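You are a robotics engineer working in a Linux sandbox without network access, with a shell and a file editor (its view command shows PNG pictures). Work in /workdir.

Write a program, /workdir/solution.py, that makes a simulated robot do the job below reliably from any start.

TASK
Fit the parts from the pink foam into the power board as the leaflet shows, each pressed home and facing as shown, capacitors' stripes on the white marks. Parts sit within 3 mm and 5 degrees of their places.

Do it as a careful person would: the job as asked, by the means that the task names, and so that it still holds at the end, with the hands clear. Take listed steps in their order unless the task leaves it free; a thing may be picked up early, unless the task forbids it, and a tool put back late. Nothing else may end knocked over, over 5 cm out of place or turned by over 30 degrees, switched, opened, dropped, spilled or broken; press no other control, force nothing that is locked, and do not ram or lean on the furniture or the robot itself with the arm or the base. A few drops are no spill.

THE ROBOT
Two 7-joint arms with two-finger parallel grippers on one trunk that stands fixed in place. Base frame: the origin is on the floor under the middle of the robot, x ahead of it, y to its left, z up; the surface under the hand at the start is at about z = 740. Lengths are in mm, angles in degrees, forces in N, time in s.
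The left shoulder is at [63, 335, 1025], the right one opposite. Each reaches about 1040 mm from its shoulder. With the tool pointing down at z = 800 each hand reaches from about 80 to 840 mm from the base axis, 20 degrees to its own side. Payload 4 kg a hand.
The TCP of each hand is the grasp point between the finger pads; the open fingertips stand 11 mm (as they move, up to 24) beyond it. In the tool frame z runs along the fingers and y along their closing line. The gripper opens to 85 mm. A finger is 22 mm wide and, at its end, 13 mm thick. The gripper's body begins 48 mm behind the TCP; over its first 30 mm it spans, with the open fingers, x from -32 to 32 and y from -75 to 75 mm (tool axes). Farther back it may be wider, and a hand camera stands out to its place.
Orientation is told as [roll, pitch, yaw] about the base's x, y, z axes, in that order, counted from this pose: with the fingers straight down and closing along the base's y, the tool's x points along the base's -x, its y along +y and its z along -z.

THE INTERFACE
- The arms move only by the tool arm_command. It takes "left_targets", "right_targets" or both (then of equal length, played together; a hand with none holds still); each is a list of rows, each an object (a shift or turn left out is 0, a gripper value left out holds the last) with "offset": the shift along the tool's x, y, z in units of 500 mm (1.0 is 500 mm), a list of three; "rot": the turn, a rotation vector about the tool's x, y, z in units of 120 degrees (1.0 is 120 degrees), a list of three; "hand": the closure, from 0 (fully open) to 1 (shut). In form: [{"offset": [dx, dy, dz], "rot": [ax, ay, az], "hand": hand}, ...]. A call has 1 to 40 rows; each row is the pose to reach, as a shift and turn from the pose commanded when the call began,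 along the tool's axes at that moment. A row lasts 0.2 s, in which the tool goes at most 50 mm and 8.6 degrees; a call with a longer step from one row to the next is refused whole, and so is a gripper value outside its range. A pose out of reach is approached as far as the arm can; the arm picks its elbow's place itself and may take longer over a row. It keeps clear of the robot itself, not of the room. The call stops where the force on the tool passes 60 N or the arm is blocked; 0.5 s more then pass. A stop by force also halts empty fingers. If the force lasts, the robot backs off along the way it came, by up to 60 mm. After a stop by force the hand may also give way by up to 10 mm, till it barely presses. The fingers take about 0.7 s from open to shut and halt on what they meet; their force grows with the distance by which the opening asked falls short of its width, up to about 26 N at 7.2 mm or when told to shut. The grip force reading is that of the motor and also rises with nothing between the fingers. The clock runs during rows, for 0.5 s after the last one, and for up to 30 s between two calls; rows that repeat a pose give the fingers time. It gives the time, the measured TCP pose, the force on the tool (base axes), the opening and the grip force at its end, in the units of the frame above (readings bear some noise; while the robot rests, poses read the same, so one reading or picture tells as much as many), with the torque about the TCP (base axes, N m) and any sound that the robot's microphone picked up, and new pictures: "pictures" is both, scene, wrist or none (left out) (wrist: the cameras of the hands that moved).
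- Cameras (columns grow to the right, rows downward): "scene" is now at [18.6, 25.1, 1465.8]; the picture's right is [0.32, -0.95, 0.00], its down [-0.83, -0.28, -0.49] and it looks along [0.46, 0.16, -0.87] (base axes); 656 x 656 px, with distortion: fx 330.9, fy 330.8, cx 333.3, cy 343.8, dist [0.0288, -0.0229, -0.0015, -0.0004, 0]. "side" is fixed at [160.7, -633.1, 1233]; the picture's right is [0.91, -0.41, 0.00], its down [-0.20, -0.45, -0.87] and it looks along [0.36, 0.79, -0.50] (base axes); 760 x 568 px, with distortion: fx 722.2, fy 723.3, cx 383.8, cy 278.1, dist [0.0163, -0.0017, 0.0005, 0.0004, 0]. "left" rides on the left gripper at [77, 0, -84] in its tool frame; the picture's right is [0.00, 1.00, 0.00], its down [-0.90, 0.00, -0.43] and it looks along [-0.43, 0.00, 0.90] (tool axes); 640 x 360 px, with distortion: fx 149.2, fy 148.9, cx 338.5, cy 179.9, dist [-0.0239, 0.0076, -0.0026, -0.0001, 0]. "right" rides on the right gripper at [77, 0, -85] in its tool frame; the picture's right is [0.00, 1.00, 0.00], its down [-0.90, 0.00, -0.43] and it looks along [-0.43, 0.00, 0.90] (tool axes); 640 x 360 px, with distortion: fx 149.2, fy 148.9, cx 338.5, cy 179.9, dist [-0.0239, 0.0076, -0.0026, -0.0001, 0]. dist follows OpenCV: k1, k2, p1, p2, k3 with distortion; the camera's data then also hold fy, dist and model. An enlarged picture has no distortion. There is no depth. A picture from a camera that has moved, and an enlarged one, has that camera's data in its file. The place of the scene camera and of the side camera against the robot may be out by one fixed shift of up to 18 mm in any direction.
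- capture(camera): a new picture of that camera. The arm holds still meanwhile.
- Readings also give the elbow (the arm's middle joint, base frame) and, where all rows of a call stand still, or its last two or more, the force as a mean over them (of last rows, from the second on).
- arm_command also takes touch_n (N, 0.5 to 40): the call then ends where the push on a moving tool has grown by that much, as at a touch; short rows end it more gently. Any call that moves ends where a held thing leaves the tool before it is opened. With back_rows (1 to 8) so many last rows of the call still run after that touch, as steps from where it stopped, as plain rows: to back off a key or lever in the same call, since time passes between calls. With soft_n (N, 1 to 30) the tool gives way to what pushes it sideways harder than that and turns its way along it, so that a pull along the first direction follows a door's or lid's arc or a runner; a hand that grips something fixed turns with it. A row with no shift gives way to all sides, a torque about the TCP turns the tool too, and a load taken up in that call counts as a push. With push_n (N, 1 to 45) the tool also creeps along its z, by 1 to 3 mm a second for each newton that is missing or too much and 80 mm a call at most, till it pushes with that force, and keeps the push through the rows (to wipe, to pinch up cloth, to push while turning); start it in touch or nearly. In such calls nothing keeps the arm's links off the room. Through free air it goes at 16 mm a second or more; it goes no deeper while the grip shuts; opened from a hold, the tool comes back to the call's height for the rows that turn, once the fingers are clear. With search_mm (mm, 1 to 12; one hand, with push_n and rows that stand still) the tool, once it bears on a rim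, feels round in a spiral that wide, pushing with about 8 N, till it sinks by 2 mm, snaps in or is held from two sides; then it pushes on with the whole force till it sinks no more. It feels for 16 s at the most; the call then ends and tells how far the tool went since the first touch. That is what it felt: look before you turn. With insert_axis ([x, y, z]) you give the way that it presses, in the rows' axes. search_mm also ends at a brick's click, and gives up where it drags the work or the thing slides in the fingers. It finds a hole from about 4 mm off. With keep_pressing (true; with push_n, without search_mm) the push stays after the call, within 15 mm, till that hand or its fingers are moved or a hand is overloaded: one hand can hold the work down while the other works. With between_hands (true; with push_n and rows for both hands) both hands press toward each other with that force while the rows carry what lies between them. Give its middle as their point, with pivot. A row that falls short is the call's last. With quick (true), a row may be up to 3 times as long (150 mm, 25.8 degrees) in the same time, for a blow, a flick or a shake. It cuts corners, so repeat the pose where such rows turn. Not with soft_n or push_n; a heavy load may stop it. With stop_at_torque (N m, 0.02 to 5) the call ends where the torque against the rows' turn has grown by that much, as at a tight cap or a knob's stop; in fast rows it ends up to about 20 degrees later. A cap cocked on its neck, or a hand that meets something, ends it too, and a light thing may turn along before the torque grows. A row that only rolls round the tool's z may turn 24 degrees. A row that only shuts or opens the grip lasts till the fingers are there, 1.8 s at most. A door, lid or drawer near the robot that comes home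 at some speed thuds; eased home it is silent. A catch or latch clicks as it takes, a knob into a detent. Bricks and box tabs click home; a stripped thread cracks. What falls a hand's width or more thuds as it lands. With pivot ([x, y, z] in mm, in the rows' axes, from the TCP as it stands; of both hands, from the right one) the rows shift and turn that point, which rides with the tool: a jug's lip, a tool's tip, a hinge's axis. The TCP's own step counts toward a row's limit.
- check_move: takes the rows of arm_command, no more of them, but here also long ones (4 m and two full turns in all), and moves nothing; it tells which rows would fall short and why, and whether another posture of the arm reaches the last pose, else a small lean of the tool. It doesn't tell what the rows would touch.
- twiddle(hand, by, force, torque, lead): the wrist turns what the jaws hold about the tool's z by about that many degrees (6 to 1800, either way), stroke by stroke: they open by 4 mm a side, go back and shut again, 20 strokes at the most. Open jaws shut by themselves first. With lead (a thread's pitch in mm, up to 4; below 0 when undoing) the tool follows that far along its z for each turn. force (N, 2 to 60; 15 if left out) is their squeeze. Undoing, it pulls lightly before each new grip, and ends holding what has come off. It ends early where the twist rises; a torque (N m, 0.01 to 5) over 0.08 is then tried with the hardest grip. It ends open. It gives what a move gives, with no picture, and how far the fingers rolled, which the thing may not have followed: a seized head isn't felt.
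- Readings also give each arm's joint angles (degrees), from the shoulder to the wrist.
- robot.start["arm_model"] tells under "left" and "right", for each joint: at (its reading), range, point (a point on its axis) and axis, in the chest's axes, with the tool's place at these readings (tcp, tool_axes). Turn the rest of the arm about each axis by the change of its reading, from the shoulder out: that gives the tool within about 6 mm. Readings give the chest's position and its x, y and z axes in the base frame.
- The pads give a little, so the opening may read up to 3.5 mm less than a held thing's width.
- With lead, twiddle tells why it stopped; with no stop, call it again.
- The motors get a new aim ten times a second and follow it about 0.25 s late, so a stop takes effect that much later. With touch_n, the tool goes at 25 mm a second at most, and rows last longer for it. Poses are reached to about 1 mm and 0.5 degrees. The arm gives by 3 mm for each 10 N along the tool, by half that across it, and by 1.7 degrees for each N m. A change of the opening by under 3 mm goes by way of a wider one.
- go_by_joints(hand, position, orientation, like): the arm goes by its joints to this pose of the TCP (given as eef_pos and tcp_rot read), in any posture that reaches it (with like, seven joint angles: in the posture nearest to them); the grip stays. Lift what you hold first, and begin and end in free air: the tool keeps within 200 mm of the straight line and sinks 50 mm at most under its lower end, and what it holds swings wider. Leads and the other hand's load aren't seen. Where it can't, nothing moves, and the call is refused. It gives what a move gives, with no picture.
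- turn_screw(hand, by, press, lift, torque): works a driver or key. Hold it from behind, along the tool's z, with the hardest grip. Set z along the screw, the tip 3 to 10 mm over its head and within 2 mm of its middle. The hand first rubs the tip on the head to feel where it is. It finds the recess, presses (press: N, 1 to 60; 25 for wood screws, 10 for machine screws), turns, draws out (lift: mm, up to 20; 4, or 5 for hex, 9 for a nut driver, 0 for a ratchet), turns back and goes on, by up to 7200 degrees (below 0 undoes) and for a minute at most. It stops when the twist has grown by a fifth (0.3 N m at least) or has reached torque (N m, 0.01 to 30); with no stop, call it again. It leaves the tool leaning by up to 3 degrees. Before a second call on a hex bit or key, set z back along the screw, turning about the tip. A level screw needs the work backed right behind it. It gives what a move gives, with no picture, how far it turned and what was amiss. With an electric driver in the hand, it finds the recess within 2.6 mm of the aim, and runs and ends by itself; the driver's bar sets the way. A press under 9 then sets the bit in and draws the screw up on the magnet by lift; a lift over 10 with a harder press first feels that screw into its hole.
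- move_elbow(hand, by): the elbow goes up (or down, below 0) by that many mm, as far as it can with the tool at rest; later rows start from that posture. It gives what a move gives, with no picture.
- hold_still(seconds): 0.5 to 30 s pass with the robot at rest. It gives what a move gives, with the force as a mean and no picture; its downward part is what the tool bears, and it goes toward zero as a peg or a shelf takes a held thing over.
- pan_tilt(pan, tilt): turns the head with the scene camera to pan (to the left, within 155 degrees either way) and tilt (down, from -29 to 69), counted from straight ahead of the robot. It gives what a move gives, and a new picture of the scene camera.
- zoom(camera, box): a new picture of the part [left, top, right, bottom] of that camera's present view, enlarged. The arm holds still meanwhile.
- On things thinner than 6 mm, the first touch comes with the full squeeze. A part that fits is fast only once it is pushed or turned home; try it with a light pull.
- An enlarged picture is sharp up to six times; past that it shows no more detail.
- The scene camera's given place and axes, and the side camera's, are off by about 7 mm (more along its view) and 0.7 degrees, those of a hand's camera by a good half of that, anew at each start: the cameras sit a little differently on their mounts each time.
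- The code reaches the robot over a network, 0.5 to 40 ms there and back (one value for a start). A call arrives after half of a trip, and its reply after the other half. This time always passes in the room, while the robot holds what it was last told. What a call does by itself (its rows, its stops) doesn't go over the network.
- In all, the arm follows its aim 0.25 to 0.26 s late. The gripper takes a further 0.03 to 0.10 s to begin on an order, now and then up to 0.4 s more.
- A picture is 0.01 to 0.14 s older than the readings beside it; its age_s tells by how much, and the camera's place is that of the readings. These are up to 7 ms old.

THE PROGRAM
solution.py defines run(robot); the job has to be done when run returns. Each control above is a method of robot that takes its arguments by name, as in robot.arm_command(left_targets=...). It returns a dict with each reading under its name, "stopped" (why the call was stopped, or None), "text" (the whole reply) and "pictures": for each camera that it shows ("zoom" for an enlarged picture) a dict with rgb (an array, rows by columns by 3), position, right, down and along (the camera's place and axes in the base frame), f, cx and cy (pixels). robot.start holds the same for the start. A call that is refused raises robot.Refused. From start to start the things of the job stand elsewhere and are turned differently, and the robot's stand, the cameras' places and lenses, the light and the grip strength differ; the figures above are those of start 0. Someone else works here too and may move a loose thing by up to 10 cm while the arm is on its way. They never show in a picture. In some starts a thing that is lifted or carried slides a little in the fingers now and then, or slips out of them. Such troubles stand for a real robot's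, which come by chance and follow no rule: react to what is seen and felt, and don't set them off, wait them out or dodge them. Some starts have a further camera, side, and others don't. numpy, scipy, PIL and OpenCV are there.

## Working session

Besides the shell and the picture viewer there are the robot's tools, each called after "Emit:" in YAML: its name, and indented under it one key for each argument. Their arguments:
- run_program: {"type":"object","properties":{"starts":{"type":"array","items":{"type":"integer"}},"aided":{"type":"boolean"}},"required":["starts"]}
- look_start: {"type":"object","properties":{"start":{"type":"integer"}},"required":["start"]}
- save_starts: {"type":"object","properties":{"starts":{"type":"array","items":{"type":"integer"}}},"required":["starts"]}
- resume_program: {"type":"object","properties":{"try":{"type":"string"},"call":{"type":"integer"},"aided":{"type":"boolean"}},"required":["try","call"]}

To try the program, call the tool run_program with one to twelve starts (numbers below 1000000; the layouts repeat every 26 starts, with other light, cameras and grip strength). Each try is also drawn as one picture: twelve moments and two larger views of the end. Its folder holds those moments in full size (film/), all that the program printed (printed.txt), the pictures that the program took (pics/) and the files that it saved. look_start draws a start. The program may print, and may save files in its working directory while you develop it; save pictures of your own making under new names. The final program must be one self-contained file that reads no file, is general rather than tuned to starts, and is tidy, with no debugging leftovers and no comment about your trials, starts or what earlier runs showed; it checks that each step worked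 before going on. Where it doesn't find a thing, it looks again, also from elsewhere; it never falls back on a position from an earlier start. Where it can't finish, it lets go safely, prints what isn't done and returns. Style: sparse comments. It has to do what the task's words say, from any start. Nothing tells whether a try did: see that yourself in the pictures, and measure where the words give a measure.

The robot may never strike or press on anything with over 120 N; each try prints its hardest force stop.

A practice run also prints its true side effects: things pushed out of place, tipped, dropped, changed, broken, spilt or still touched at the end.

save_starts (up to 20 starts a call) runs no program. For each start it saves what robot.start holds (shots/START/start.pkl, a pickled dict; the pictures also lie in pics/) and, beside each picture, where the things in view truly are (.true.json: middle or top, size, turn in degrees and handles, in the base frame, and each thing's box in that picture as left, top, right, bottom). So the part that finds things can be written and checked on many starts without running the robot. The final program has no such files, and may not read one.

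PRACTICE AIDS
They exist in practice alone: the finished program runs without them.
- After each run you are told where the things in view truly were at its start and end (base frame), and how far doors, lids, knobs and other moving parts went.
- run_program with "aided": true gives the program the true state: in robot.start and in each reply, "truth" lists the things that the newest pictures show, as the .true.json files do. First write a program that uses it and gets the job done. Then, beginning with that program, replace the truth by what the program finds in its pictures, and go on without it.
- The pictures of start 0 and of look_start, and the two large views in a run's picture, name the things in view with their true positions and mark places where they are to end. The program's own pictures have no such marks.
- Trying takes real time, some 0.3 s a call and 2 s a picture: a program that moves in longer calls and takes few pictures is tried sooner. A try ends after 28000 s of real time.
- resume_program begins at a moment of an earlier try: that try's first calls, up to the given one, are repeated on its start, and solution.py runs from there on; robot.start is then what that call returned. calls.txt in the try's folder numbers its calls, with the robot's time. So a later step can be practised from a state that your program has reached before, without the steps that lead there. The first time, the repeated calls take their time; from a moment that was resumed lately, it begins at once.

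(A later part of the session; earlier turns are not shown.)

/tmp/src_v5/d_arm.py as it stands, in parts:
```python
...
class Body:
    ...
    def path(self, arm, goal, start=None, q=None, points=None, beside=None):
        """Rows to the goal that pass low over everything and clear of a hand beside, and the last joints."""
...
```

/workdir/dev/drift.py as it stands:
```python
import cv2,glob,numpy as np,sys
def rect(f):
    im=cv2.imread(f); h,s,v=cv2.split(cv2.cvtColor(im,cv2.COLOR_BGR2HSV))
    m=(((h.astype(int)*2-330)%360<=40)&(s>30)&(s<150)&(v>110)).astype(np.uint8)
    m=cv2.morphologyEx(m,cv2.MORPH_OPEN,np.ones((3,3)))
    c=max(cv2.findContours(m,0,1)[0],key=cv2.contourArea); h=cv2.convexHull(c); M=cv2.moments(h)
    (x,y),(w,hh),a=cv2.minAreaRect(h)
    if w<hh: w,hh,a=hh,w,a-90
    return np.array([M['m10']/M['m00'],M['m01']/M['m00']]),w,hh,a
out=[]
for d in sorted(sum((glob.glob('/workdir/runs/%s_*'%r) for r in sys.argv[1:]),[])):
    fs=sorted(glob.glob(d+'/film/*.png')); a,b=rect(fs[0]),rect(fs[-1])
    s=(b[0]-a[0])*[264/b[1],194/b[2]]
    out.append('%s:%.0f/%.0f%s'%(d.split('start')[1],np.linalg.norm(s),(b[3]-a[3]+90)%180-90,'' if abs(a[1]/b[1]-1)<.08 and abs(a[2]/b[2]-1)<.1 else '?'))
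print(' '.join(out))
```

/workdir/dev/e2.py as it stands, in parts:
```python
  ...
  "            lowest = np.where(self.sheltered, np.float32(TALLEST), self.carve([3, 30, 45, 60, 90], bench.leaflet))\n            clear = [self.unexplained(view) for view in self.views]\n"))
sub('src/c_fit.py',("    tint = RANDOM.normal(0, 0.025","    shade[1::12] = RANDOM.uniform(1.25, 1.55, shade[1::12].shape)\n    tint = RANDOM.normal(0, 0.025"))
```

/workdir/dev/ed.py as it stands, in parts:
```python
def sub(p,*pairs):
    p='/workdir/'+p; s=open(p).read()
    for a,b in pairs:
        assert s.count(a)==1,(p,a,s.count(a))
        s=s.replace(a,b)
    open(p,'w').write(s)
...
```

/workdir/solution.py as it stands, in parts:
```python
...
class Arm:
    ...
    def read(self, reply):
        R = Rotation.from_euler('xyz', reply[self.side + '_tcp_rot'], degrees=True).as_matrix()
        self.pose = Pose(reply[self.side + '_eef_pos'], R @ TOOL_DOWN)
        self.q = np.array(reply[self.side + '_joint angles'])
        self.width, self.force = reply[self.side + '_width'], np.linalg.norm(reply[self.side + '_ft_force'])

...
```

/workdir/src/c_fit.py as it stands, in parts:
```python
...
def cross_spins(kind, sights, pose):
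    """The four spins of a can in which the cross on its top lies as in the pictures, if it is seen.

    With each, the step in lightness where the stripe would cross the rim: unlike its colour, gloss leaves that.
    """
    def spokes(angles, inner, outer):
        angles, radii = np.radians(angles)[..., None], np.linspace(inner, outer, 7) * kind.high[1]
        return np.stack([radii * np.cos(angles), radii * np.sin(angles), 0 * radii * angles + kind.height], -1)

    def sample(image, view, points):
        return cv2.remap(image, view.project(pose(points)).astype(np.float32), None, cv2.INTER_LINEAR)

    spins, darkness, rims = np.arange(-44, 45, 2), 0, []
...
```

```bash
cd /workdir && cat > /tmp/e4.py <<'E'
from ed import *
sub('src/c_fit.py',("    With each, the step in lightness where the stripe would cross the rim: unlike its colour, gloss leaves that.\n",
"    With each comes the step in lightness where the stripe would cross the rim, which gloss does not fake.\n"))
E
dev/py /tmp/e4.py && python3 dev/build.py && diff /tmp/solution_v5.py solution.py | grep -c '^[<>]'; python3 -c "import ast;ast.parse(open('/workdir/solution.py').read())"; cp solution.py /tmp/solution_v6.py; rm -rf /tmp/src_v6; cp -r src /tmp/src_v6
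```

```text
2328 lines; long: 0
48
```

Emit:
run_program:
  starts: [423,424,425,426,427,428,429,430,431,432,433,434]

```text
start 423: the program ran to its end; ended at 1835 s after 1328 calls; force stops 0; side effects: none; picture: runs/051_start423/film.png
truly, at the start (base frame, mm): bare power board middle [409.0, 298.0, 755.0], turned -174.0 degrees; mains connector middle [238.0, -148.0, 745.0], turned -136.0 degrees; output connector middle [237.0, 57.0, 745.0], turned -73.0 degrees; mains capacitor middle [353.0, -45.0, 759.0], turned -90.0 degrees; mains capacitor middle [312.0, -264.0, 745.0], turned 163.0 degrees; film capacitor middle [482.0, 86.0, 744.0], turned 3.0 degrees; relay middle [354.0, -225.0, 747.0], turned -19.0 degrees; rectifier middle [393.0, -45.0, 760.0], turned -90.0 degrees; electrolytic capacitor middle [545.0, 145.0, 747.0], turned -30.0 degrees; electrolytic capacitor middle [247.0, 108.0, 746.0], turned 84.0 degrees; electrolytic capacitor middle [283.0, 137.0, 748.0], turned 134.0 degrees; electrolytic capacitor middle [287.0, -237.0, 748.0], turned 160.0 degrees; electrolytic capacitor middle [220.0, -84.0, 748.0], turned 109.0 degrees; line choke middle [524.0, 80.0, 749.0], turned -1.0 degrees; line choke middle [550.0, -51.0, 749.0], turned 10.0 degrees; standby transformer middle [425.0, -218.0, 751.0], turned 13.0 degrees
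truly, at the end (base frame, mm): bare power board middle [409.0, 298.0, 755.0], turned -174.0 degrees; mains connector middle [506.0, 370.0, 774.0], turned 6.0 degrees; output connector middle [308.0, 267.0, 773.0], turned -174.0 degrees; mains capacitor middle [509.0, 288.0, 776.0], turned 6.0 degrees; mains capacitor middle [467.0, 366.0, 776.0], turned -174.0 degrees; film capacitor middle [457.0, 323.0, 775.0], turned 6.0 degrees; relay middle [421.0, 361.0, 777.0], turned 6.0 degrees; rectifier middle [466.0, 241.0, 777.0], turned 6.0 degrees; electrolytic capacitor middle [302.0, 349.0, 778.0], turned -174.0 degrees; electrolytic capacitor middle [335.0, 352.0, 778.0], turned -174.0 degrees; electrolytic capacitor middle [305.0, 307.0, 780.0], turned -174.0 degrees; electrolytic capacitor middle [346.0, 271.0, 780.0], turned -174.0 degrees; electrolytic capacitor middle [342.0, 311.0, 780.0], turned -174.0 degrees; line choke middle [505.0, 328.0, 779.0], turned 6.0 degrees; line choke middle [514.0, 246.0, 779.0], turned 6.0 degrees; standby transformer middle [375.0, 356.0, 777.0], turned -174.0 degrees
trying again: the film capacitor has moved
trying again: the film capacitor is not where it was seen
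all parts are fitted

start 424: the program ran to its end; ended at 1778 s after 1284 calls; force stops 0; side effects: none; picture: runs/051_start424/film.png
truly, at the start (base frame, mm): bare power board middle [399.0, 240.0, 755.0], turned -16.0 degrees; mains connector middle [423.0, -298.0, 745.0], turned 159.0 degrees; output connector middle [222.0, -128.0, 745.0], turned 5.0 degrees; mains capacitor middle [302.0, 46.0, 745.0], turned -95.0 degrees; mains capacitor middle [487.0, -173.0, 745.0], turned 57.0 degrees; film capacitor middle [293.0, -298.0, 744.0], turned 128.0 degrees; relay middle [538.0, -112.0, 747.0], turned 1.0 degrees; rectifier middle [393.0, -95.0, 760.0], turned -90.0 degrees; electrolytic capacitor middle [511.0, -41.0, 746.0], turned 91.0 degrees; electrolytic capacitor middle [348.0, -261.0, 754.0], turned -40.0 degrees; electrolytic capacitor middle [505.0, -25.0, 748.0], turned 114.0 degrees; electrolytic capacitor middle [234.0, -13.0, 748.0], turned 8.0 degrees; electrolytic capacitor middle [499.0, -108.0, 748.0], turned 15.0 degrees; line choke middle [534.0, -62.0, 749.0], turned -43.0 degrees; line choke middle [348.0, -347.0, 749.0], turned -94.0 degrees; standby transformer middle [480.0, 31.0, 751.0], turned 172.0 degrees
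truly, at the end (base frame, mm): bare power board middle [399.0, 240.0, 755.0], turned -16.0 degrees; mains connector middle [283.0, 209.0, 773.0], turned -16.0 degrees; output connector middle [505.0, 231.0, 773.0], turned 164.0 degrees; mains capacitor middle [321.0, 198.0, 776.0], turned -16.0 degrees; mains capacitor middle [310.0, 286.0, 776.0], turned -16.0 degrees; film capacitor middle [346.0, 235.0, 776.0], turned -16.0 degrees; relay middle [366.0, 185.0, 777.0], turned -16.0 degrees; rectifier middle [368.0, 314.0, 777.0], turned 164.0 degrees; electrolytic capacitor middle [481.0, 153.0, 778.0], turned -16.0 degrees; electrolytic capacitor middle [448.0, 162.0, 778.0], turned -16.0 degrees; electrolytic capacitor middle [458.0, 203.0, 780.0], turned -16.0 degrees; electrolytic capacitor middle [468.0, 242.0, 780.0], turned -16.0 degrees; electrolytic capacitor middle [493.0, 193.0, 780.0], turned -16.0 degrees; line choke middle [322.0, 327.0, 779.0], turned -16.0 degrees; line choke middle [300.0, 248.0, 779.0], turned -16.0 degrees; standby transformer middle [410.0, 173.0, 777.0], turned -16.0 degrees
all parts are fitted

start 425: the program ran to its end; ended at 1866 s after 1354 calls; force stops 0; side effects: none; picture: runs/051_start425/film.png
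truly, at the start (base frame, mm): bare power board middle [661.0, 229.0, 755.0], turned -72.0 degrees; mains connector middle [478.0, -227.0, 745.0], turned -31.0 degrees; output connector middle [549.0, 28.0, 745.0], turned 81.0 degrees; mains capacitor middle [775.0, -73.0, 745.0], turned -112.0 degrees; mains capacitor middle [486.0, -11.0, 745.0], turned -150.0 degrees; film capacitor middle [509.0, -197.0, 744.0], turned 89.0 degrees; relay middle [541.0, -409.0, 747.0], turned -80.0 degrees; rectifier middle [643.0, -145.0, 760.0], turned -90.0 degrees; electrolytic capacitor middle [489.0, -93.0, 746.0], turned -14.0 degrees; electrolytic capacitor middle [472.0, -82.0, 746.0], turned 160.0 degrees; electrolytic capacitor middle [474.0, -204.0, 748.0], turned 56.0 degrees; electrolytic capacitor middle [590.0, -19.0, 748.0], turned 5.0 degrees; electrolytic capacitor middle [745.0, -269.0, 748.0], turned -136.0 degrees; line choke middle [727.0, -204.0, 763.0], turned -162.0 degrees; line choke middle [742.0, 34.0, 749.0], turned -78.0 degrees; standby transformer middle [525.0, 35.0, 751.0], turned -68.0 degrees
truly, at the end (base frame, mm): bare power board middle [662.0, 229.0, 755.0], turned -72.0 degrees; mains connector middle [571.0, 308.0, 773.0], turned 108.0 degrees; output connector middle [713.0, 136.0, 773.0], turned 108.0 degrees; mains capacitor middle [650.0, 329.0, 776.0], turned -72.0 degrees; mains capacitor middle [583.0, 271.0, 776.0], turned -72.0 degrees; film capacitor middle [627.0, 271.0, 775.0], turned 108.0 degrees; relay middle [597.0, 227.0, 777.0], turned 108.0 degrees; rectifier middle [705.0, 296.0, 777.0], turned -72.0 degrees; electrolytic capacitor middle [634.0, 113.0, 778.0], turned -72.0 degrees; electrolytic capacitor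 middle [623.0, 145.0, 778.0], turned -72.0 degrees; electrolytic capacitor middle [701.0, 172.0, 780.0], turned -72.0 degrees; electrolytic capacitor middle [674.0, 126.0, 780.0], turned -72.0 degrees; electrolytic capacitor middle [663.0, 160.0, 780.0], turned -72.0 degrees; line choke middle [691.0, 341.0, 779.0], turned -72.0 degrees; line choke middle [612.0, 317.0, 779.0], turned 108.0 degrees; standby transformer middle [611.0, 183.0, 777.0], turned -72.0 degrees
trying again: the taking hand did not close on the mains connector as planned
all parts are fitted

start 426: the program ran to its end; ended at 1853 s after 1313 calls; force stops 0; side effects: none; picture: runs/051_start426/film.png
truly, at the start (base frame, mm): bare power board middle [348.0, 244.0, 755.0], turned 0.0 degrees; mains connector middle [361.0, -285.0, 745.0], turned 163.0 degrees; output connector middle [512.0, -344.0, 745.0], turned -169.0 degrees; mains capacitor middle [525.0, 25.0, 745.0], turned 55.0 degrees; mains capacitor middle [269.0, -36.0, 759.0], turned 152.0 degrees; film capacitor middle [242.0, -115.0, 744.0], turned 20.0 degrees; relay middle [353.0, -82.0, 760.0], turned 78.0 degrees; rectifier middle [393.0, -95.0, 760.0], turned -90.0 degrees; electrolytic capacitor middle [249.0, -166.0, 746.0], turned 142.0 degrees; electrolytic capacitor middle [516.0, 92.0, 747.0], turned 39.0 degrees; electrolytic capacitor middle [353.0, -129.0, 764.0], turned 115.0 degrees; electrolytic capacitor middle [346.0, 58.0, 748.0], turned 107.0 degrees; electrolytic capacitor middle [301.0, -291.0, 748.0], turned -30.0 degrees; line choke middle [501.0, -151.0, 749.0], turned 96.0 degrees; line choke middle [535.0, -183.0, 749.0], turned -73.0 degrees; standby transformer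 middle [226.0, 87.0, 751.0], turned 29.0 degrees
truly, at the end (base frame, mm): bare power board middle [348.0, 244.0, 755.0], turned 0.0 degrees; mains connector middle [245.0, 181.0, 773.0], turned -180.0 degrees; output connector middle [452.0, 265.0, 773.0], turned -180.0 degrees; mains capacitor middle [250.0, 263.0, 776.0], turned 0.0 degrees; mains capacitor middle [285.0, 181.0, 776.0], turned 0.0 degrees; film capacitor middle [298.0, 224.0, 775.0], turned 0.0 degrees; relay middle [331.0, 182.0, 777.0], turned -180.0 degrees; rectifier middle [297.0, 306.0, 777.0], turned -180.0 degrees; electrolytic capacitor middle [450.0, 183.0, 778.0], turned 0.0 degrees; electrolytic capacitor middle [416.0, 182.0, 778.0], turned 0.0 degrees; electrolytic capacitor middle [413.0, 264.0, 780.0], turned 0.0 degrees; electrolytic capacitor middle [450.0, 225.0, 780.0], turned 0.0 degrees; electrolytic capacitor middle [414.0, 224.0, 780.0], turned 0.0 degrees; line choke middle [249.0, 305.0, 780.0], turned -180.0 degrees; line choke middle [250.0, 223.0, 780.0], turned -180.0 degrees; standby transformer middle [377.0, 182.0, 777.0], turned 0.0 degrees
all parts are fitted

start 427: the program ran to its end; ended at 2430 s after 1705 calls; force stops 0; side effects: none; picture: runs/051_start427/film.png
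truly, at the start (base frame, mm): bare power board middle [353.0, 250.0, 755.0], turned -107.0 degrees; mains connector middle [353.0, -244.0, 757.0], turned -114.0 degrees; output connector middle [545.0, -105.0, 745.0], turned -126.0 degrees; mains capacitor middle [542.0, -31.0, 745.0], turned 62.0 degrees; mains capacitor middle [244.0, -154.0, 745.0], turned -83.0 degrees; film capacitor middle [288.0, -309.0, 744.0], turned -19.0 degrees; relay middle [358.0, 60.0, 747.0], turned 107.0 degrees; rectifier middle [393.0, -95.0, 760.0], turned -90.0 degrees; electrolytic capacitor middle [265.0, 43.0, 746.0], turned -148.0 degrees; electrolytic capacitor middle [508.0, -241.0, 746.0], turned -94.0 degrees; electrolytic capacitor middle [490.0, 34.0, 748.0], turned 154.0 degrees; electrolytic capacitor middle [229.0, -240.0, 748.0], turned 2.0 degrees; electrolytic capacitor middle [489.0, -16.0, 748.0], turned 92.0 degrees; line choke middle [235.0, -84.0, 749.0], turned -81.0 degrees; line choke middle [346.0, 17.0, 764.0], turned 151.0 degrees; standby transformer middle [234.0, -40.0, 751.0], turned 157.0 degrees
truly, at the end (base frame, mm): bare power board middle [353.0, 250.0, 755.0], turned -107.0 degrees; mains connector middle [324.0, 367.0, 774.0], turned 73.0 degrees; output connector middle [342.0, 145.0, 773.0], turned 73.0 degrees; mains capacitor middle [400.0, 338.0, 776.0], turned -107.0 degrees; mains capacitor middle [312.0, 330.0, 776.0], turned 73.0 degrees; film capacitor middle [348.0, 304.0, 775.0], turned 73.0 degrees; relay middle [299.0, 286.0, 777.0], turned -107.0 degrees; rectifier middle [427.0, 280.0, 777.0], turned 73.0 degrees; electrolytic capacitor middle [264.0, 170.0, 778.0], turned -107.0 degrees; electrolytic capacitor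 middle [274.0, 203.0, 778.0], turned -107.0 degrees; electrolytic capacitor middle [315.0, 192.0, 780.0], turned -107.0 degrees; electrolytic capacitor middle [353.0, 181.0, 780.0], turned -107.0 degrees; electrolytic capacitor middle [304.0, 158.0, 780.0], turned -107.0 degrees; line choke middle [362.0, 350.0, 779.0], turned 73.0 degrees; line choke middle [441.0, 326.0, 779.0], turned 73.0 degrees; standby transformer middle [286.0, 242.0, 777.0], turned -107.0 degrees
trying again: the mains connector sticks fast
trying again: the mains connector sticks fast
trying again: the left arm was held up: stopped in row 1 (left hand): the held thing left the tool; the commanded pose is now the measured one
trying again: the mains connector sticks fast
all parts are fitted

start 428: the program ran to its end; ended at 1699 s after 1255 calls; force stops 0; side effects: none; picture: runs/051_start428/film.png
truly, at the start (base frame, mm): bare power board middle [486.0, 295.0, 755.0], turned 161.0 degrees; mains connector middle [548.0, -271.0, 745.0], turned -47.0 degrees; output connector middle [310.0, -122.0, 745.0], turned 74.0 degrees; mains capacitor middle [500.0, -293.0, 745.0], turned -173.0 degrees; mains capacitor middle [391.0, -326.0, 745.0], turned -138.0 degrees; film capacitor middle [398.0, 96.0, 744.0], turned 39.0 degrees; relay middle [573.0, -223.0, 760.0], turned 118.0 degrees; rectifier middle [493.0, -95.0, 760.0], turned -90.0 degrees; electrolytic capacitor middle [352.0, 85.0, 746.0], turned -167.0 degrees; electrolytic capacitor middle [617.0, -235.0, 746.0], turned 157.0 degrees; electrolytic capacitor middle [343.0, -237.0, 748.0], turned -79.0 degrees; electrolytic capacitor middle [313.0, -50.0, 748.0], turned 85.0 degrees; electrolytic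 capacitor middle [499.0, -336.0, 748.0], turned -89.0 degrees; line choke middle [641.0, 81.0, 749.0], turned 36.0 degrees; line choke middle [522.0, 57.0, 749.0], turned -29.0 degrees; standby transformer middle [592.0, -26.0, 751.0], turned 66.0 degrees
truly, at the end (base frame, mm): bare power board middle [486.0, 295.0, 755.0], turned 161.0 degrees; mains connector middle [604.0, 320.0, 774.0], turned -19.0 degrees; output connector middle [382.0, 309.0, 773.0], turned -19.0 degrees; mains capacitor middle [567.0, 333.0, 776.0], turned 161.0 degrees; mains capacitor middle [573.0, 244.0, 776.0], turned 161.0 degrees; film capacitor middle [540.0, 297.0, 775.0], turned 161.0 degrees; relay middle [523.0, 348.0, 777.0], turned -19.0 degrees; rectifier middle [514.0, 220.0, 777.0], turned 161.0 degrees; electrolytic capacitor middle [442.0, 375.0, 778.0], turned 161.0 degrees; electrolytic capacitor middle [410.0, 386.0, 778.0], turned 161.0 degrees; electrolytic capacitor middle [430.0, 335.0, 780.0], turned 161.0 degrees; electrolytic capacitor middle [418.0, 297.0, 780.0], turned 161.0 degrees; electrolytic capacitor middle [396.0, 346.0, 780.0], turned 161.0 degrees; line choke middle [559.0, 204.0, 780.0], turned -19.0 degrees; line choke middle [586.0, 282.0, 779.0], turned -19.0 degrees; standby transformer middle [480.0, 362.0, 777.0], turned 161.0 degrees
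trying again: a part slipped out of the fingers
all parts are fitted

start 429: the program ran to its end; ended at 1661 s after 1217 calls; force stops 0; side effects: none; picture: runs/051_start429/film.png
truly, at the start (base frame, mm): bare power board middle [420.0, 337.0, 755.0], turned -90.0 degrees; mains connector middle [314.0, -14.0, 745.0], turned 177.0 degrees; output connector middle [527.0, -99.0, 756.0], turned 28.0 degrees; mains capacitor middle [288.0, 34.0, 745.0], turned 175.0 degrees; mains capacitor middle [317.0, -221.0, 745.0], turned 169.0 degrees; film capacitor middle [564.0, -155.0, 744.0], turned -134.0 degrees; relay middle [266.0, -105.0, 747.0], turned 123.0 degrees; rectifier middle [443.0, 5.0, 760.0], turned -90.0 degrees; electrolytic capacitor middle [589.0, 245.0, 747.0], turned 18.0 degrees; electrolytic capacitor middle [373.0, 152.0, 747.0], turned 52.0 degrees; electrolytic capacitor middle [576.0, -190.0, 748.0], turned -85.0 degrees; electrolytic capacitor middle [542.0, -67.0, 748.0], turned -151.0 degrees; electrolytic capacitor middle [557.0, 5.0, 748.0], turned 10.0 degrees; line choke middle [465.0, 170.0, 749.0], turned 52.0 degrees; line choke middle [277.0, 61.0, 754.0], turned 84.0 degrees; standby transformer middle [524.0, 168.0, 751.0], turned 55.0 degrees
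truly, at the end (base frame, mm): bare power board middle [420.0, 337.0, 755.0], turned -90.0 degrees; mains connector middle [358.0, 440.0, 774.0], turned 90.0 degrees; output connector middle [441.0, 233.0, 773.0], turned -90.0 degrees; mains capacitor middle [440.0, 435.0, 776.0], turned 90.0 degrees; mains capacitor middle [358.0, 400.0, 776.0], turned 90.0 degrees; film capacitor middle [400.0, 387.0, 775.0], turned 90.0 degrees; relay middle [358.0, 354.0, 777.0], turned -90.0 degrees; rectifier middle [482.0, 387.0, 777.0], turned 90.0 degrees; electrolytic capacitor middle [359.0, 235.0, 778.0], turned -90.0 degrees; electrolytic capacitor middle [359.0, 269.0, 778.0], turned -90.0 degrees; electrolytic capacitor middle [401.0, 270.0, 780.0], turned -90.0 degrees; electrolytic capacitor middle [401.0, 234.0, 780.0], turned -90.0 degrees; electrolytic capacitor middle [441.0, 271.0, 780.0], turned -90.0 degrees; line choke middle [400.0, 434.0, 779.0], turned -90.0 degrees; line choke middle [482.0, 435.0, 779.0], turned -90.0 degrees; standby transformer middle [359.0, 308.0, 777.0], turned -90.0 degrees
all parts are fitted

start 430: the program ran to its end; ended at 1875 s after 1338 calls; force stops 0; side effects: none; picture: runs/051_start430/film.png
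truly, at the start (base frame, mm): bare power board middle [493.0, 188.0, 755.0], turned -1.0 degrees; mains connector middle [453.0, -16.0, 757.0], turned 114.0 degrees; output connector middle [613.0, 66.0, 745.0], turned 19.0 degrees; mains capacitor middle [335.0, -28.0, 745.0], turned -114.0 degrees; mains capacitor middle [619.0, -103.0, 745.0], turned 118.0 degrees; film capacitor middle [322.0, -216.0, 744.0], turned 76.0 degrees; relay middle [602.0, -151.0, 747.0], turned 78.0 degrees; rectifier middle [493.0, -45.0, 760.0], turned -90.0 degrees; electrolytic capacitor middle [348.0, 47.0, 746.0], turned -90.0 degrees; electrolytic capacitor middle [330.0, -250.0, 746.0], turned 96.0 degrees; electrolytic capacitor middle [463.0, -256.0, 748.0], turned -172.0 degrees; electrolytic capacitor middle [359.0, -95.0, 748.0], turned 14.0 degrees; electrolytic capacitor middle [334.0, -292.0, 748.0], turned 75.0 degrees; line choke middle [417.0, -249.0, 753.0], turned -138.0 degrees; line choke middle [617.0, -37.0, 749.0], turned 55.0 degrees; standby transformer middle [593.0, -6.0, 751.0], turned 67.0 degrees
truly, at the end (base frame, mm): bare power board middle [493.0, 188.0, 755.0], turned -1.0 degrees; mains connector middle [389.0, 128.0, 773.0], turned 179.0 degrees; output connector middle [598.0, 205.0, 774.0], turned 179.0 degrees; mains capacitor middle [396.0, 210.0, 776.0], turned 179.0 degrees; mains capacitor middle [428.0, 127.0, 776.0], turned -1.0 degrees; film capacitor middle [443.0, 169.0, 775.0], turned -1.0 degrees; relay middle [474.0, 126.0, 777.0], turned -1.0 degrees; rectifier middle [445.0, 251.0, 777.0], turned 179.0 degrees; electrolytic capacitor middle [560.0, 124.0, 778.0], turned -1.0 degrees; electrolytic capacitor middle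 [594.0, 124.0, 778.0], turned -1.0 degrees; electrolytic capacitor middle [595.0, 166.0, 780.0], turned -1.0 degrees; electrolytic capacitor middle [560.0, 206.0, 780.0], turned -1.0 degrees; electrolytic capacitor middle [559.0, 166.0, 780.0], turned -1.0 degrees; line choke middle [397.0, 252.0, 780.0], turned -1.0 degrees; line choke middle [395.0, 170.0, 779.0], turned 179.0 degrees; standby transformer middle [520.0, 125.0, 777.0], turned -1.0 degrees
trying again: there is no way to seat the mains connector
trying again: the fingers did not close on the relay as planned
trying again: the relay is not where it was seen
all parts are fitted

start 431: the program ran to its end; ended at 2347 s after 1646 calls; force stops 0; side effects: none; picture: runs/051_start431/film.png
truly, at the start (base frame, mm): bare power board middle [532.0, 276.0, 755.0], turned -178.0 degrees; mains connector middle [679.0, -36.0, 745.0], turned 57.0 degrees; output connector middle [690.0, -86.0, 745.0], turned -33.0 degrees; mains capacitor middle [358.0, 192.0, 745.0], turned -7.0 degrees; mains capacitor middle [643.0, 133.0, 745.0], turned -93.0 degrees; film capacitor middle [394.0, 141.0, 744.0], turned -91.0 degrees; relay middle [353.0, -120.0, 747.0], turned -85.0 degrees; rectifier middle [493.0, 5.0, 760.0], turned -90.0 degrees; electrolytic capacitor middle [333.0, 105.0, 747.0], turned 133.0 degrees; electrolytic capacitor middle [552.0, -204.0, 747.0], turned -83.0 degrees; electrolytic capacitor middle [345.0, 81.0, 748.0], turned -18.0 degrees; electrolytic capacitor middle [654.0, 19.0, 748.0], turned -73.0 degrees; electrolytic capacitor middle [605.0, -80.0, 748.0], turned 7.0 degrees; line choke middle [678.0, 72.0, 749.0], turned -104.0 degrees; line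 choke middle [475.0, -172.0, 753.0], turned 3.0 degrees; standby transformer middle [449.0, 118.0, 759.0], turned 108.0 degrees
truly, at the end (base frame, mm): bare power board middle [532.0, 276.0, 755.0], turned -178.0 degrees; mains connector middle [634.0, 342.0, 774.0], turned 2.0 degrees; output connector middle [429.0, 253.0, 773.0], turned 2.0 degrees; mains capacitor middle [594.0, 340.0, 776.0], turned 2.0 degrees; mains capacitor middle [631.0, 260.0, 776.0], turned -178.0 degrees; film capacitor middle [581.0, 298.0, 775.0], turned 2.0 degrees; relay middle [548.0, 339.0, 777.0], turned 2.0 degrees; rectifier middle [584.0, 216.0, 777.0], turned -178.0 degrees; electrolytic capacitor middle [428.0, 335.0, 778.0], turned -178.0 degrees; electrolytic capacitor middle [462.0, 336.0, 778.0], turned -178.0 degrees; electrolytic capacitor middle [467.0, 254.0, 780.0], turned -178.0 degrees; electrolytic capacitor middle [466.0, 294.0, 780.0], turned -178.0 degrees; electrolytic capacitor middle [429.0, 293.0, 780.0], turned -178.0 degrees; line choke middle [630.0, 300.0, 779.0], turned 2.0 degrees; line choke middle [632.0, 218.0, 779.0], turned 2.0 degrees; standby transformer middle [502.0, 337.0, 777.0], turned -178.0 degrees
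trying again: a part slipped out of the fingers
trying again: a part slipped out of the fingers
trying again: a part slipped out of the fingers
trying again: the main transformer is not where it was seen
trying again: the fingers did not close on the heat sink as planned
trying again: the heat sink is not where it was seen
trying again: a finger met something beside the heat sink
trying again: the fingers did not close on the heat sink as planned
trying again: the fingers did not close on the heat sink as planned
trying again: the fingers did not close on the heat sink as planned
trying again: the heat sink could not be taken
all parts are fitted

start 432: the program ran to its end; ended at 1897 s after 1392 calls; force stops 0; side effects: none; picture: runs/051_start432/film.png
truly, at the start (base frame, mm): bare power board middle [562.0, 257.0, 755.0], turned -113.0 degrees; mains connector middle [438.0, -336.0, 745.0], turned 161.0 degrees; output connector middle [586.0, -337.0, 745.0], turned 99.0 degrees; mains capacitor middle [552.0, 29.0, 745.0], turned 103.0 degrees; mains capacitor middle [438.0, 7.0, 745.0], turned 130.0 degrees; film capacitor middle [742.0, -19.0, 744.0], turned 99.0 degrees; relay middle [462.0, -259.0, 747.0], turned 3.0 degrees; rectifier middle [593.0, -95.0, 760.0], turned -90.0 degrees; electrolytic capacitor middle [454.0, -33.0, 746.0], turned -91.0 degrees; electrolytic capacitor middle [453.0, -152.0, 747.0], turned -97.0 degrees; electrolytic capacitor middle [424.0, -195.0, 748.0], turned 97.0 degrees; electrolytic capacitor middle [721.0, -4.0, 748.0], turned -62.0 degrees; electrolytic capacitor middle [689.0, -211.0, 748.0], turned 95.0 degrees; line choke middle [415.0, -84.0, 749.0], turned 58.0 degrees;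 line choke middle [526.0, 58.0, 749.0], turned -65.0 degrees; standby transformer middle [578.0, -307.0, 751.0], turned -85.0 degrees
truly, at the end (base frame, mm): bare power board middle [562.0, 257.0, 755.0], turned -113.0 degrees; mains connector middle [545.0, 377.0, 774.0], turned 67.0 degrees; output connector middle [540.0, 153.0, 773.0], turned 67.0 degrees; mains capacitor middle [618.0, 339.0, 776.0], turned -113.0 degrees; mains capacitor middle [530.0, 340.0, 776.0], turned -113.0 degrees; film capacitor middle [563.0, 311.0, 775.0], turned -113.0 degrees; relay middle [512.0, 297.0, 777.0], turned 67.0 degrees; rectifier middle [639.0, 279.0, 777.0], turned 67.0 degrees; electrolytic capacitor middle [479.0, 218.0, 778.0], turned -113.0 degrees; electrolytic capacitor middle [465.0, 186.0, 778.0], turned -113.0 degrees; electrolytic capacitor middle [518.0, 204.0, 780.0], turned -113.0 degrees; electrolytic capacitor middle [504.0, 170.0, 780.0], turned -113.0 degrees; electrolytic capacitor middle [555.0, 189.0, 780.0], turned -113.0 degrees; line choke middle [657.0, 323.0, 780.0], turned 67.0 degrees; line choke middle [582.0, 355.0, 779.0], turned 67.0 degrees; standby transformer middle [494.0, 255.0, 777.0], turned -113.0 degrees
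all parts are fitted

start 433: the program ran to its end; ended at 2147 s after 1534 calls; force stops 0; side effects: none; picture: runs/051_start433/film.png
truly, at the start (base frame, mm): bare power board middle [417.0, 298.0, 755.0], turned -90.0 degrees; mains connector middle [277.0, -125.0, 745.0], turned -44.0 degrees; output connector middle [542.0, -167.0, 745.0], turned 74.0 degrees; mains capacitor middle [403.0, 37.0, 759.0], turned -81.0 degrees; mains capacitor middle [589.0, -215.0, 745.0], turned -98.0 degrees; film capacitor middle [288.0, -67.0, 744.0], turned 136.0 degrees; relay middle [476.0, 90.0, 747.0], turned 126.0 degrees; rectifier middle [443.0, -45.0, 760.0], turned -90.0 degrees; electrolytic capacitor middle [541.0, 105.0, 747.0], turned -78.0 degrees; electrolytic capacitor middle [279.0, 70.0, 747.0], turned 74.0 degrees; electrolytic capacitor middle [575.0, 9.0, 748.0], turned 89.0 degrees; electrolytic capacitor middle [444.0, -248.0, 748.0], turned -93.0 degrees; electrolytic capacitor middle [586.0, 114.0, 748.0], turned 18.0 degrees; line choke middle [575.0, -62.0, 749.0], turned 151.0 degrees; line choke middle [303.0, -13.0, 749.0], turned -87.0 degrees; standby transformer middle [262.0, 145.0, 751.0], turned 119.0 degrees
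truly, at the end (base frame, mm): bare power board middle [417.0, 298.0, 755.0], turned -90.0 degrees; mains connector middle [356.0, 401.0, 773.0], turned -90.0 degrees; output connector middle [437.0, 193.0, 774.0], turned -90.0 degrees; mains capacitor middle [438.0, 396.0, 776.0], turned -90.0 degrees; mains capacitor middle [355.0, 362.0, 776.0], turned -90.0 degrees; film capacitor middle [397.0, 347.0, 775.0], turned -90.0 degrees; relay middle [355.0, 315.0, 777.0], turned -90.0 degrees; rectifier middle [479.0, 347.0, 777.0], turned -90.0 degrees; electrolytic capacitor middle [355.0, 230.0, 778.0], turned -90.0 degrees; electrolytic capacitor middle [355.0, 196.0, 778.0], turned -90.0 degrees; electrolytic capacitor middle [437.0, 231.0, 780.0], turned -90.0 degrees; electrolytic capacitor middle [397.0, 196.0, 780.0], turned -90.0 degrees; electrolytic capacitor middle [397.0, 231.0, 780.0], turned -90.0 degrees; line choke middle [398.0, 395.0, 779.0], turned -90.0 degrees; line choke middle [480.0, 395.0, 779.0], turned -90.0 degrees; standby transformer middle [355.0, 270.0, 777.0], turned -90.0 degrees
trying again: a part slipped out of the fingers
trying again: the mains capacitor has moved
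trying again: the mains capacitor sticks fast
trying again: the mains capacitor sticks fast
trying again: a finger met something beside the relay
trying again: a finger met something beside the relay
trying again: a finger met something beside the relay
trying again: the fingers did not close on the heat sink as planned
all parts are fitted

start 434: the program ran to its end; ended at 2077 s after 1597 calls; force stops 0; side effects: none; picture: runs/051_start434/film.png
truly, at the start (base frame, mm): bare power board middle [423.0, 250.0, 755.0], turned -90.0 degrees; mains connector middle [444.0, -262.0, 745.0], turned 10.0 degrees; output connector middle [304.0, -250.0, 745.0], turned -41.0 degrees; mains capacitor middle [591.0, 219.0, 745.0], turned -146.0 degrees; mains capacitor middle [407.0, -230.0, 745.0], turned 109.0 degrees; film capacitor middle [489.0, -284.0, 744.0], turned -98.0 degrees; relay middle [345.0, -252.0, 747.0], turned 95.0 degrees; rectifier middle [443.0, -45.0, 760.0], turned -90.0 degrees; electrolytic capacitor middle [446.0, -227.0, 746.0], turned 165.0 degrees; electrolytic capacitor middle [579.0, -65.0, 746.0], turned 43.0 degrees; electrolytic capacitor middle [280.0, 173.0, 748.0], turned -174.0 degrees; electrolytic capacitor middle [256.0, -162.0, 748.0], turned 64.0 degrees; electrolytic capacitor middle [608.0, -121.0, 748.0], turned 123.0 degrees; line choke middle [277.0, -81.0, 753.0], turned -80.0 degrees; line choke middle [399.0, 84.0, 749.0], turned 94.0 degrees; standby transformer middle [599.0, -195.0, 751.0], turned -30.0 degrees
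truly, at the end (base frame, mm): bare power board middle [423.0, 250.0, 755.0], turned -90.0 degrees; mains connector middle [361.0, 353.0, 773.0], turned -90.0 degrees; output connector middle [443.0, 145.0, 774.0], turned -90.0 degrees; mains capacitor middle [443.0, 349.0, 776.0], turned 90.0 degrees; mains capacitor middle [361.0, 314.0, 776.0], turned 90.0 degrees; film capacitor middle [403.0, 300.0, 775.0], turned 90.0 degrees; relay middle [361.0, 268.0, 777.0], turned -90.0 degrees; rectifier middle [485.0, 300.0, 777.0], turned 90.0 degrees; electrolytic capacitor middle [361.0, 148.0, 778.0], turned -90.0 degrees; electrolytic capacitor middle [361.0, 182.0, 778.0], turned -90.0 degrees; electrolytic capacitor middle [403.0, 148.0, 780.0], turned -90.0 degrees; electrolytic capacitor middle [403.0, 184.0, 780.0], turned -90.0 degrees; electrolytic capacitor middle [443.0, 184.0, 780.0], turned -90.0 degrees; line choke middle [403.0, 348.0, 779.0], turned 90.0 degrees; line choke middle [485.0, 348.0, 779.0], turned 90.0 degrees; standby transformer middle [361.0, 222.0, 777.0], turned -90.0 degrees
trying again: the blue capacitor is not where it was seen
trying again: a part slipped out of the fingers
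trying again: the green capacitor is not where it was seen
trying again: a part slipped out of the fingers
trying again: a part slipped out of the fingers
trying again: the heat sink is not where it was seen
trying again: a part slipped out of the fingers
trying again: the heat sink is not where it was seen
trying again: the holes for the heat sink are not where they were seen
all parts are fitted
```

```bash
cd /workdir; python3 dev/drift.py 051; python3 - <<'E'
import glob,cv2,numpy as np,os
tiles=[]
for d in sorted(glob.glob('/workdir/runs/051_*')):
    fs=sorted(glob.glob(d+'/pics/*zoom*.png'),key=lambda f:int(os.path.basename(f).split('_')[0]))[-2:]
    for f in fs:
        t=cv2.resize(cv2.imread(f),(512,288),interpolation=cv2.INTER_AREA); cv2.putText(t,d[-3:],(4,20),0,.7,(255,255,255),2); tiles.append(t)
cv2.imwrite('/workdir/pics/t.png',np.vstack([np.hstack(tiles[k:k+4]) for k in range(0,len(tiles),4)]))
E
```

```text
423:0/-0 424:1/-0 425:4/0 426:2/-0 427:4/-3 428:2/-0 429:0/0 430:2/0 431:2/-0 432:1/0 433:5/-1 434:1/-0
```

View /workdir/pics/t.png

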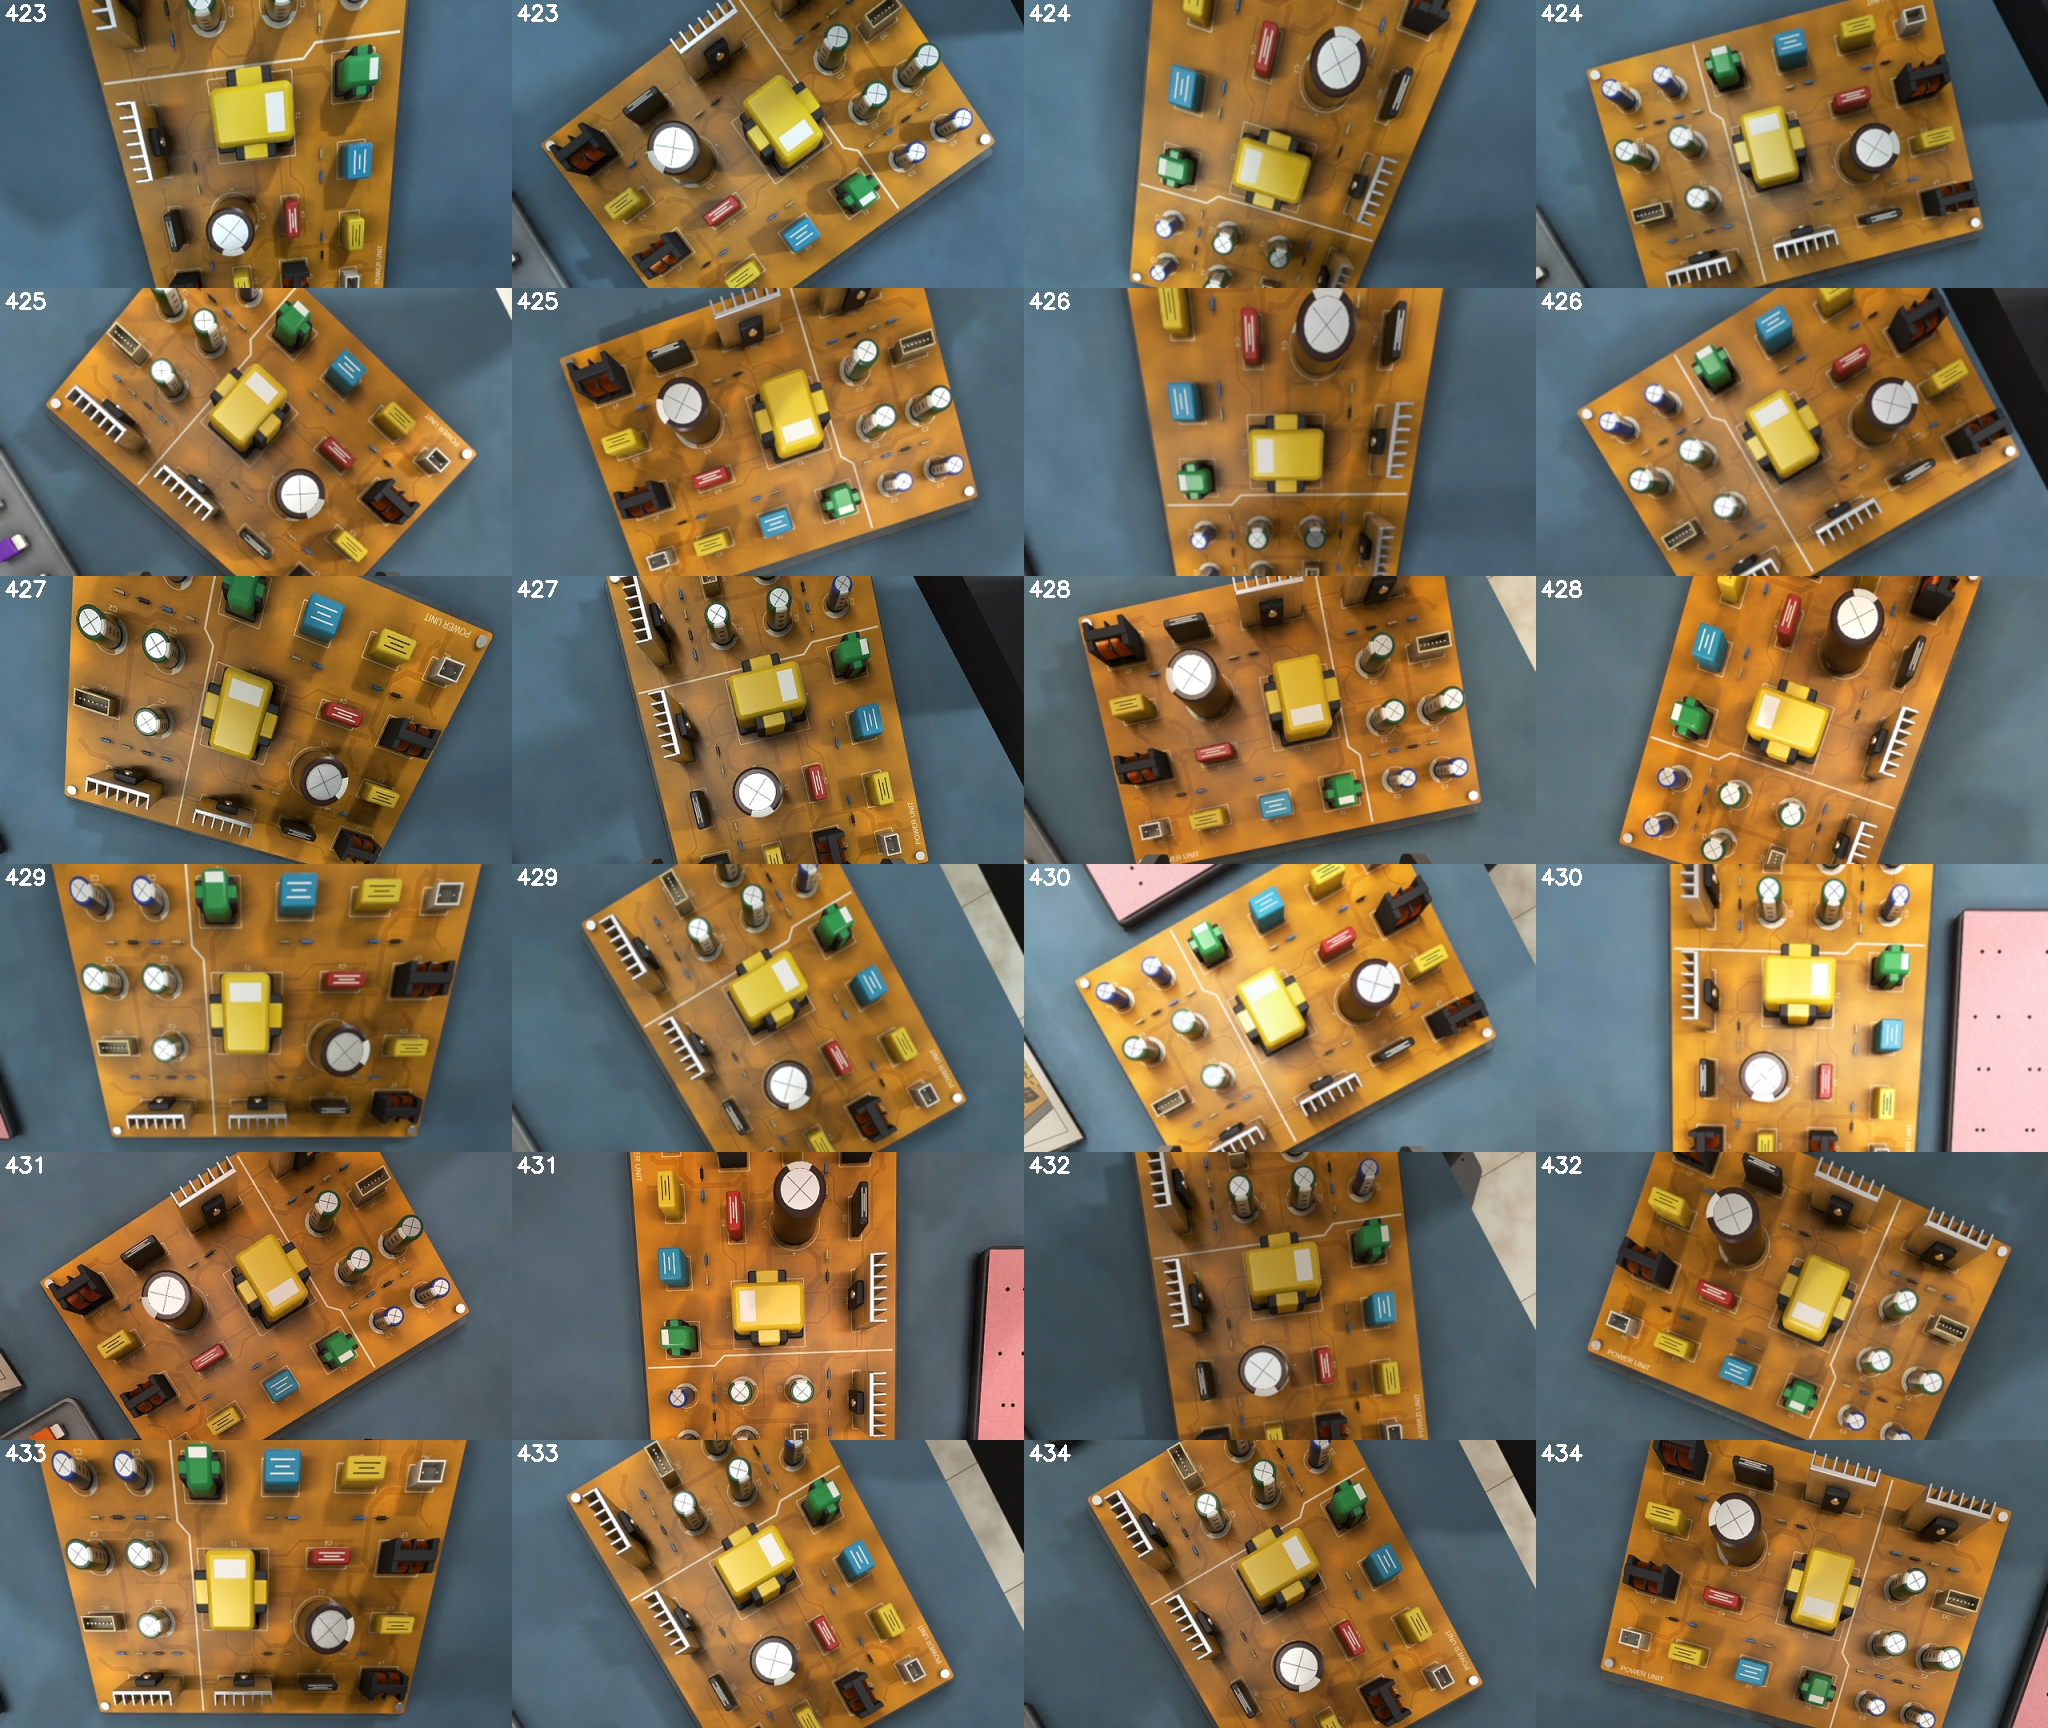

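```bash
cd /workdir && cmp solution.py /tmp/solution_v6.py && echo same && wc -l solution.py && python3 -m py_compile solution.py && echo compiles && grep -n -i -E "open\(|pickle|imwrite|imread|np\.load|np\.save|truth|start [0-9]|debug|TODO" solution.py | head -20; grep -n "^import\|^from" solution.py
```

```text
same
2328 solution.py
compiles
8:import itertools
9:from functools import cached_property
11:import cv2
12:import numpy as np
13:from scipy import ndimage
14:from scipy.optimize import least_squares
15:from scipy.spatial import ConvexHull, cKDTree
16:from scipy.spatial.distance import cdist
17:from scipy.spatial.transform import Rotation
```

```bash
cd /workdir && grep -n "#" solution.py | head -60; sed -n 1,8p solution.py; grep -c '"""' solution.py
```

```text
104:# ---------------------------------------------------------------- pictures
295:# ---------------------------------------------------------------- models
299:# Each paint: its colour in good light, its darkest shade and its gloss.
444:# The places on the board, in the order of the leaflet's steps.
491:# ---------------------------------------------------------------- fitting models to pictures
846:# ---------------------------------------------------------------- the bench
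1177:# ---------------------------------------------------------------- arms
1489:# ---------------------------------------------------------------- grasps
1638:# ---------------------------------------------------------------- the job
1651:        # The last three come from pictures that show too little to compute with.
1660:    # Finding things
1798:    # Planning
1871:    # Handling
1893:        # Fingers that miss must not run on and wedge themselves against the ground.
2197:    # The order of the work
"""Fits the parts of the power board in the leaflet's order.

A standing part is taken by its top. A lying one is picked from above and handed to the other hand,
which takes it by its top. That hand sets the pins in their holes and presses the part home. All poses
come from the hand cameras, by fitting small solid models to their pictures. Lengths are in mm, angles
in degrees, forces in N.
"""
import itertools
125
```

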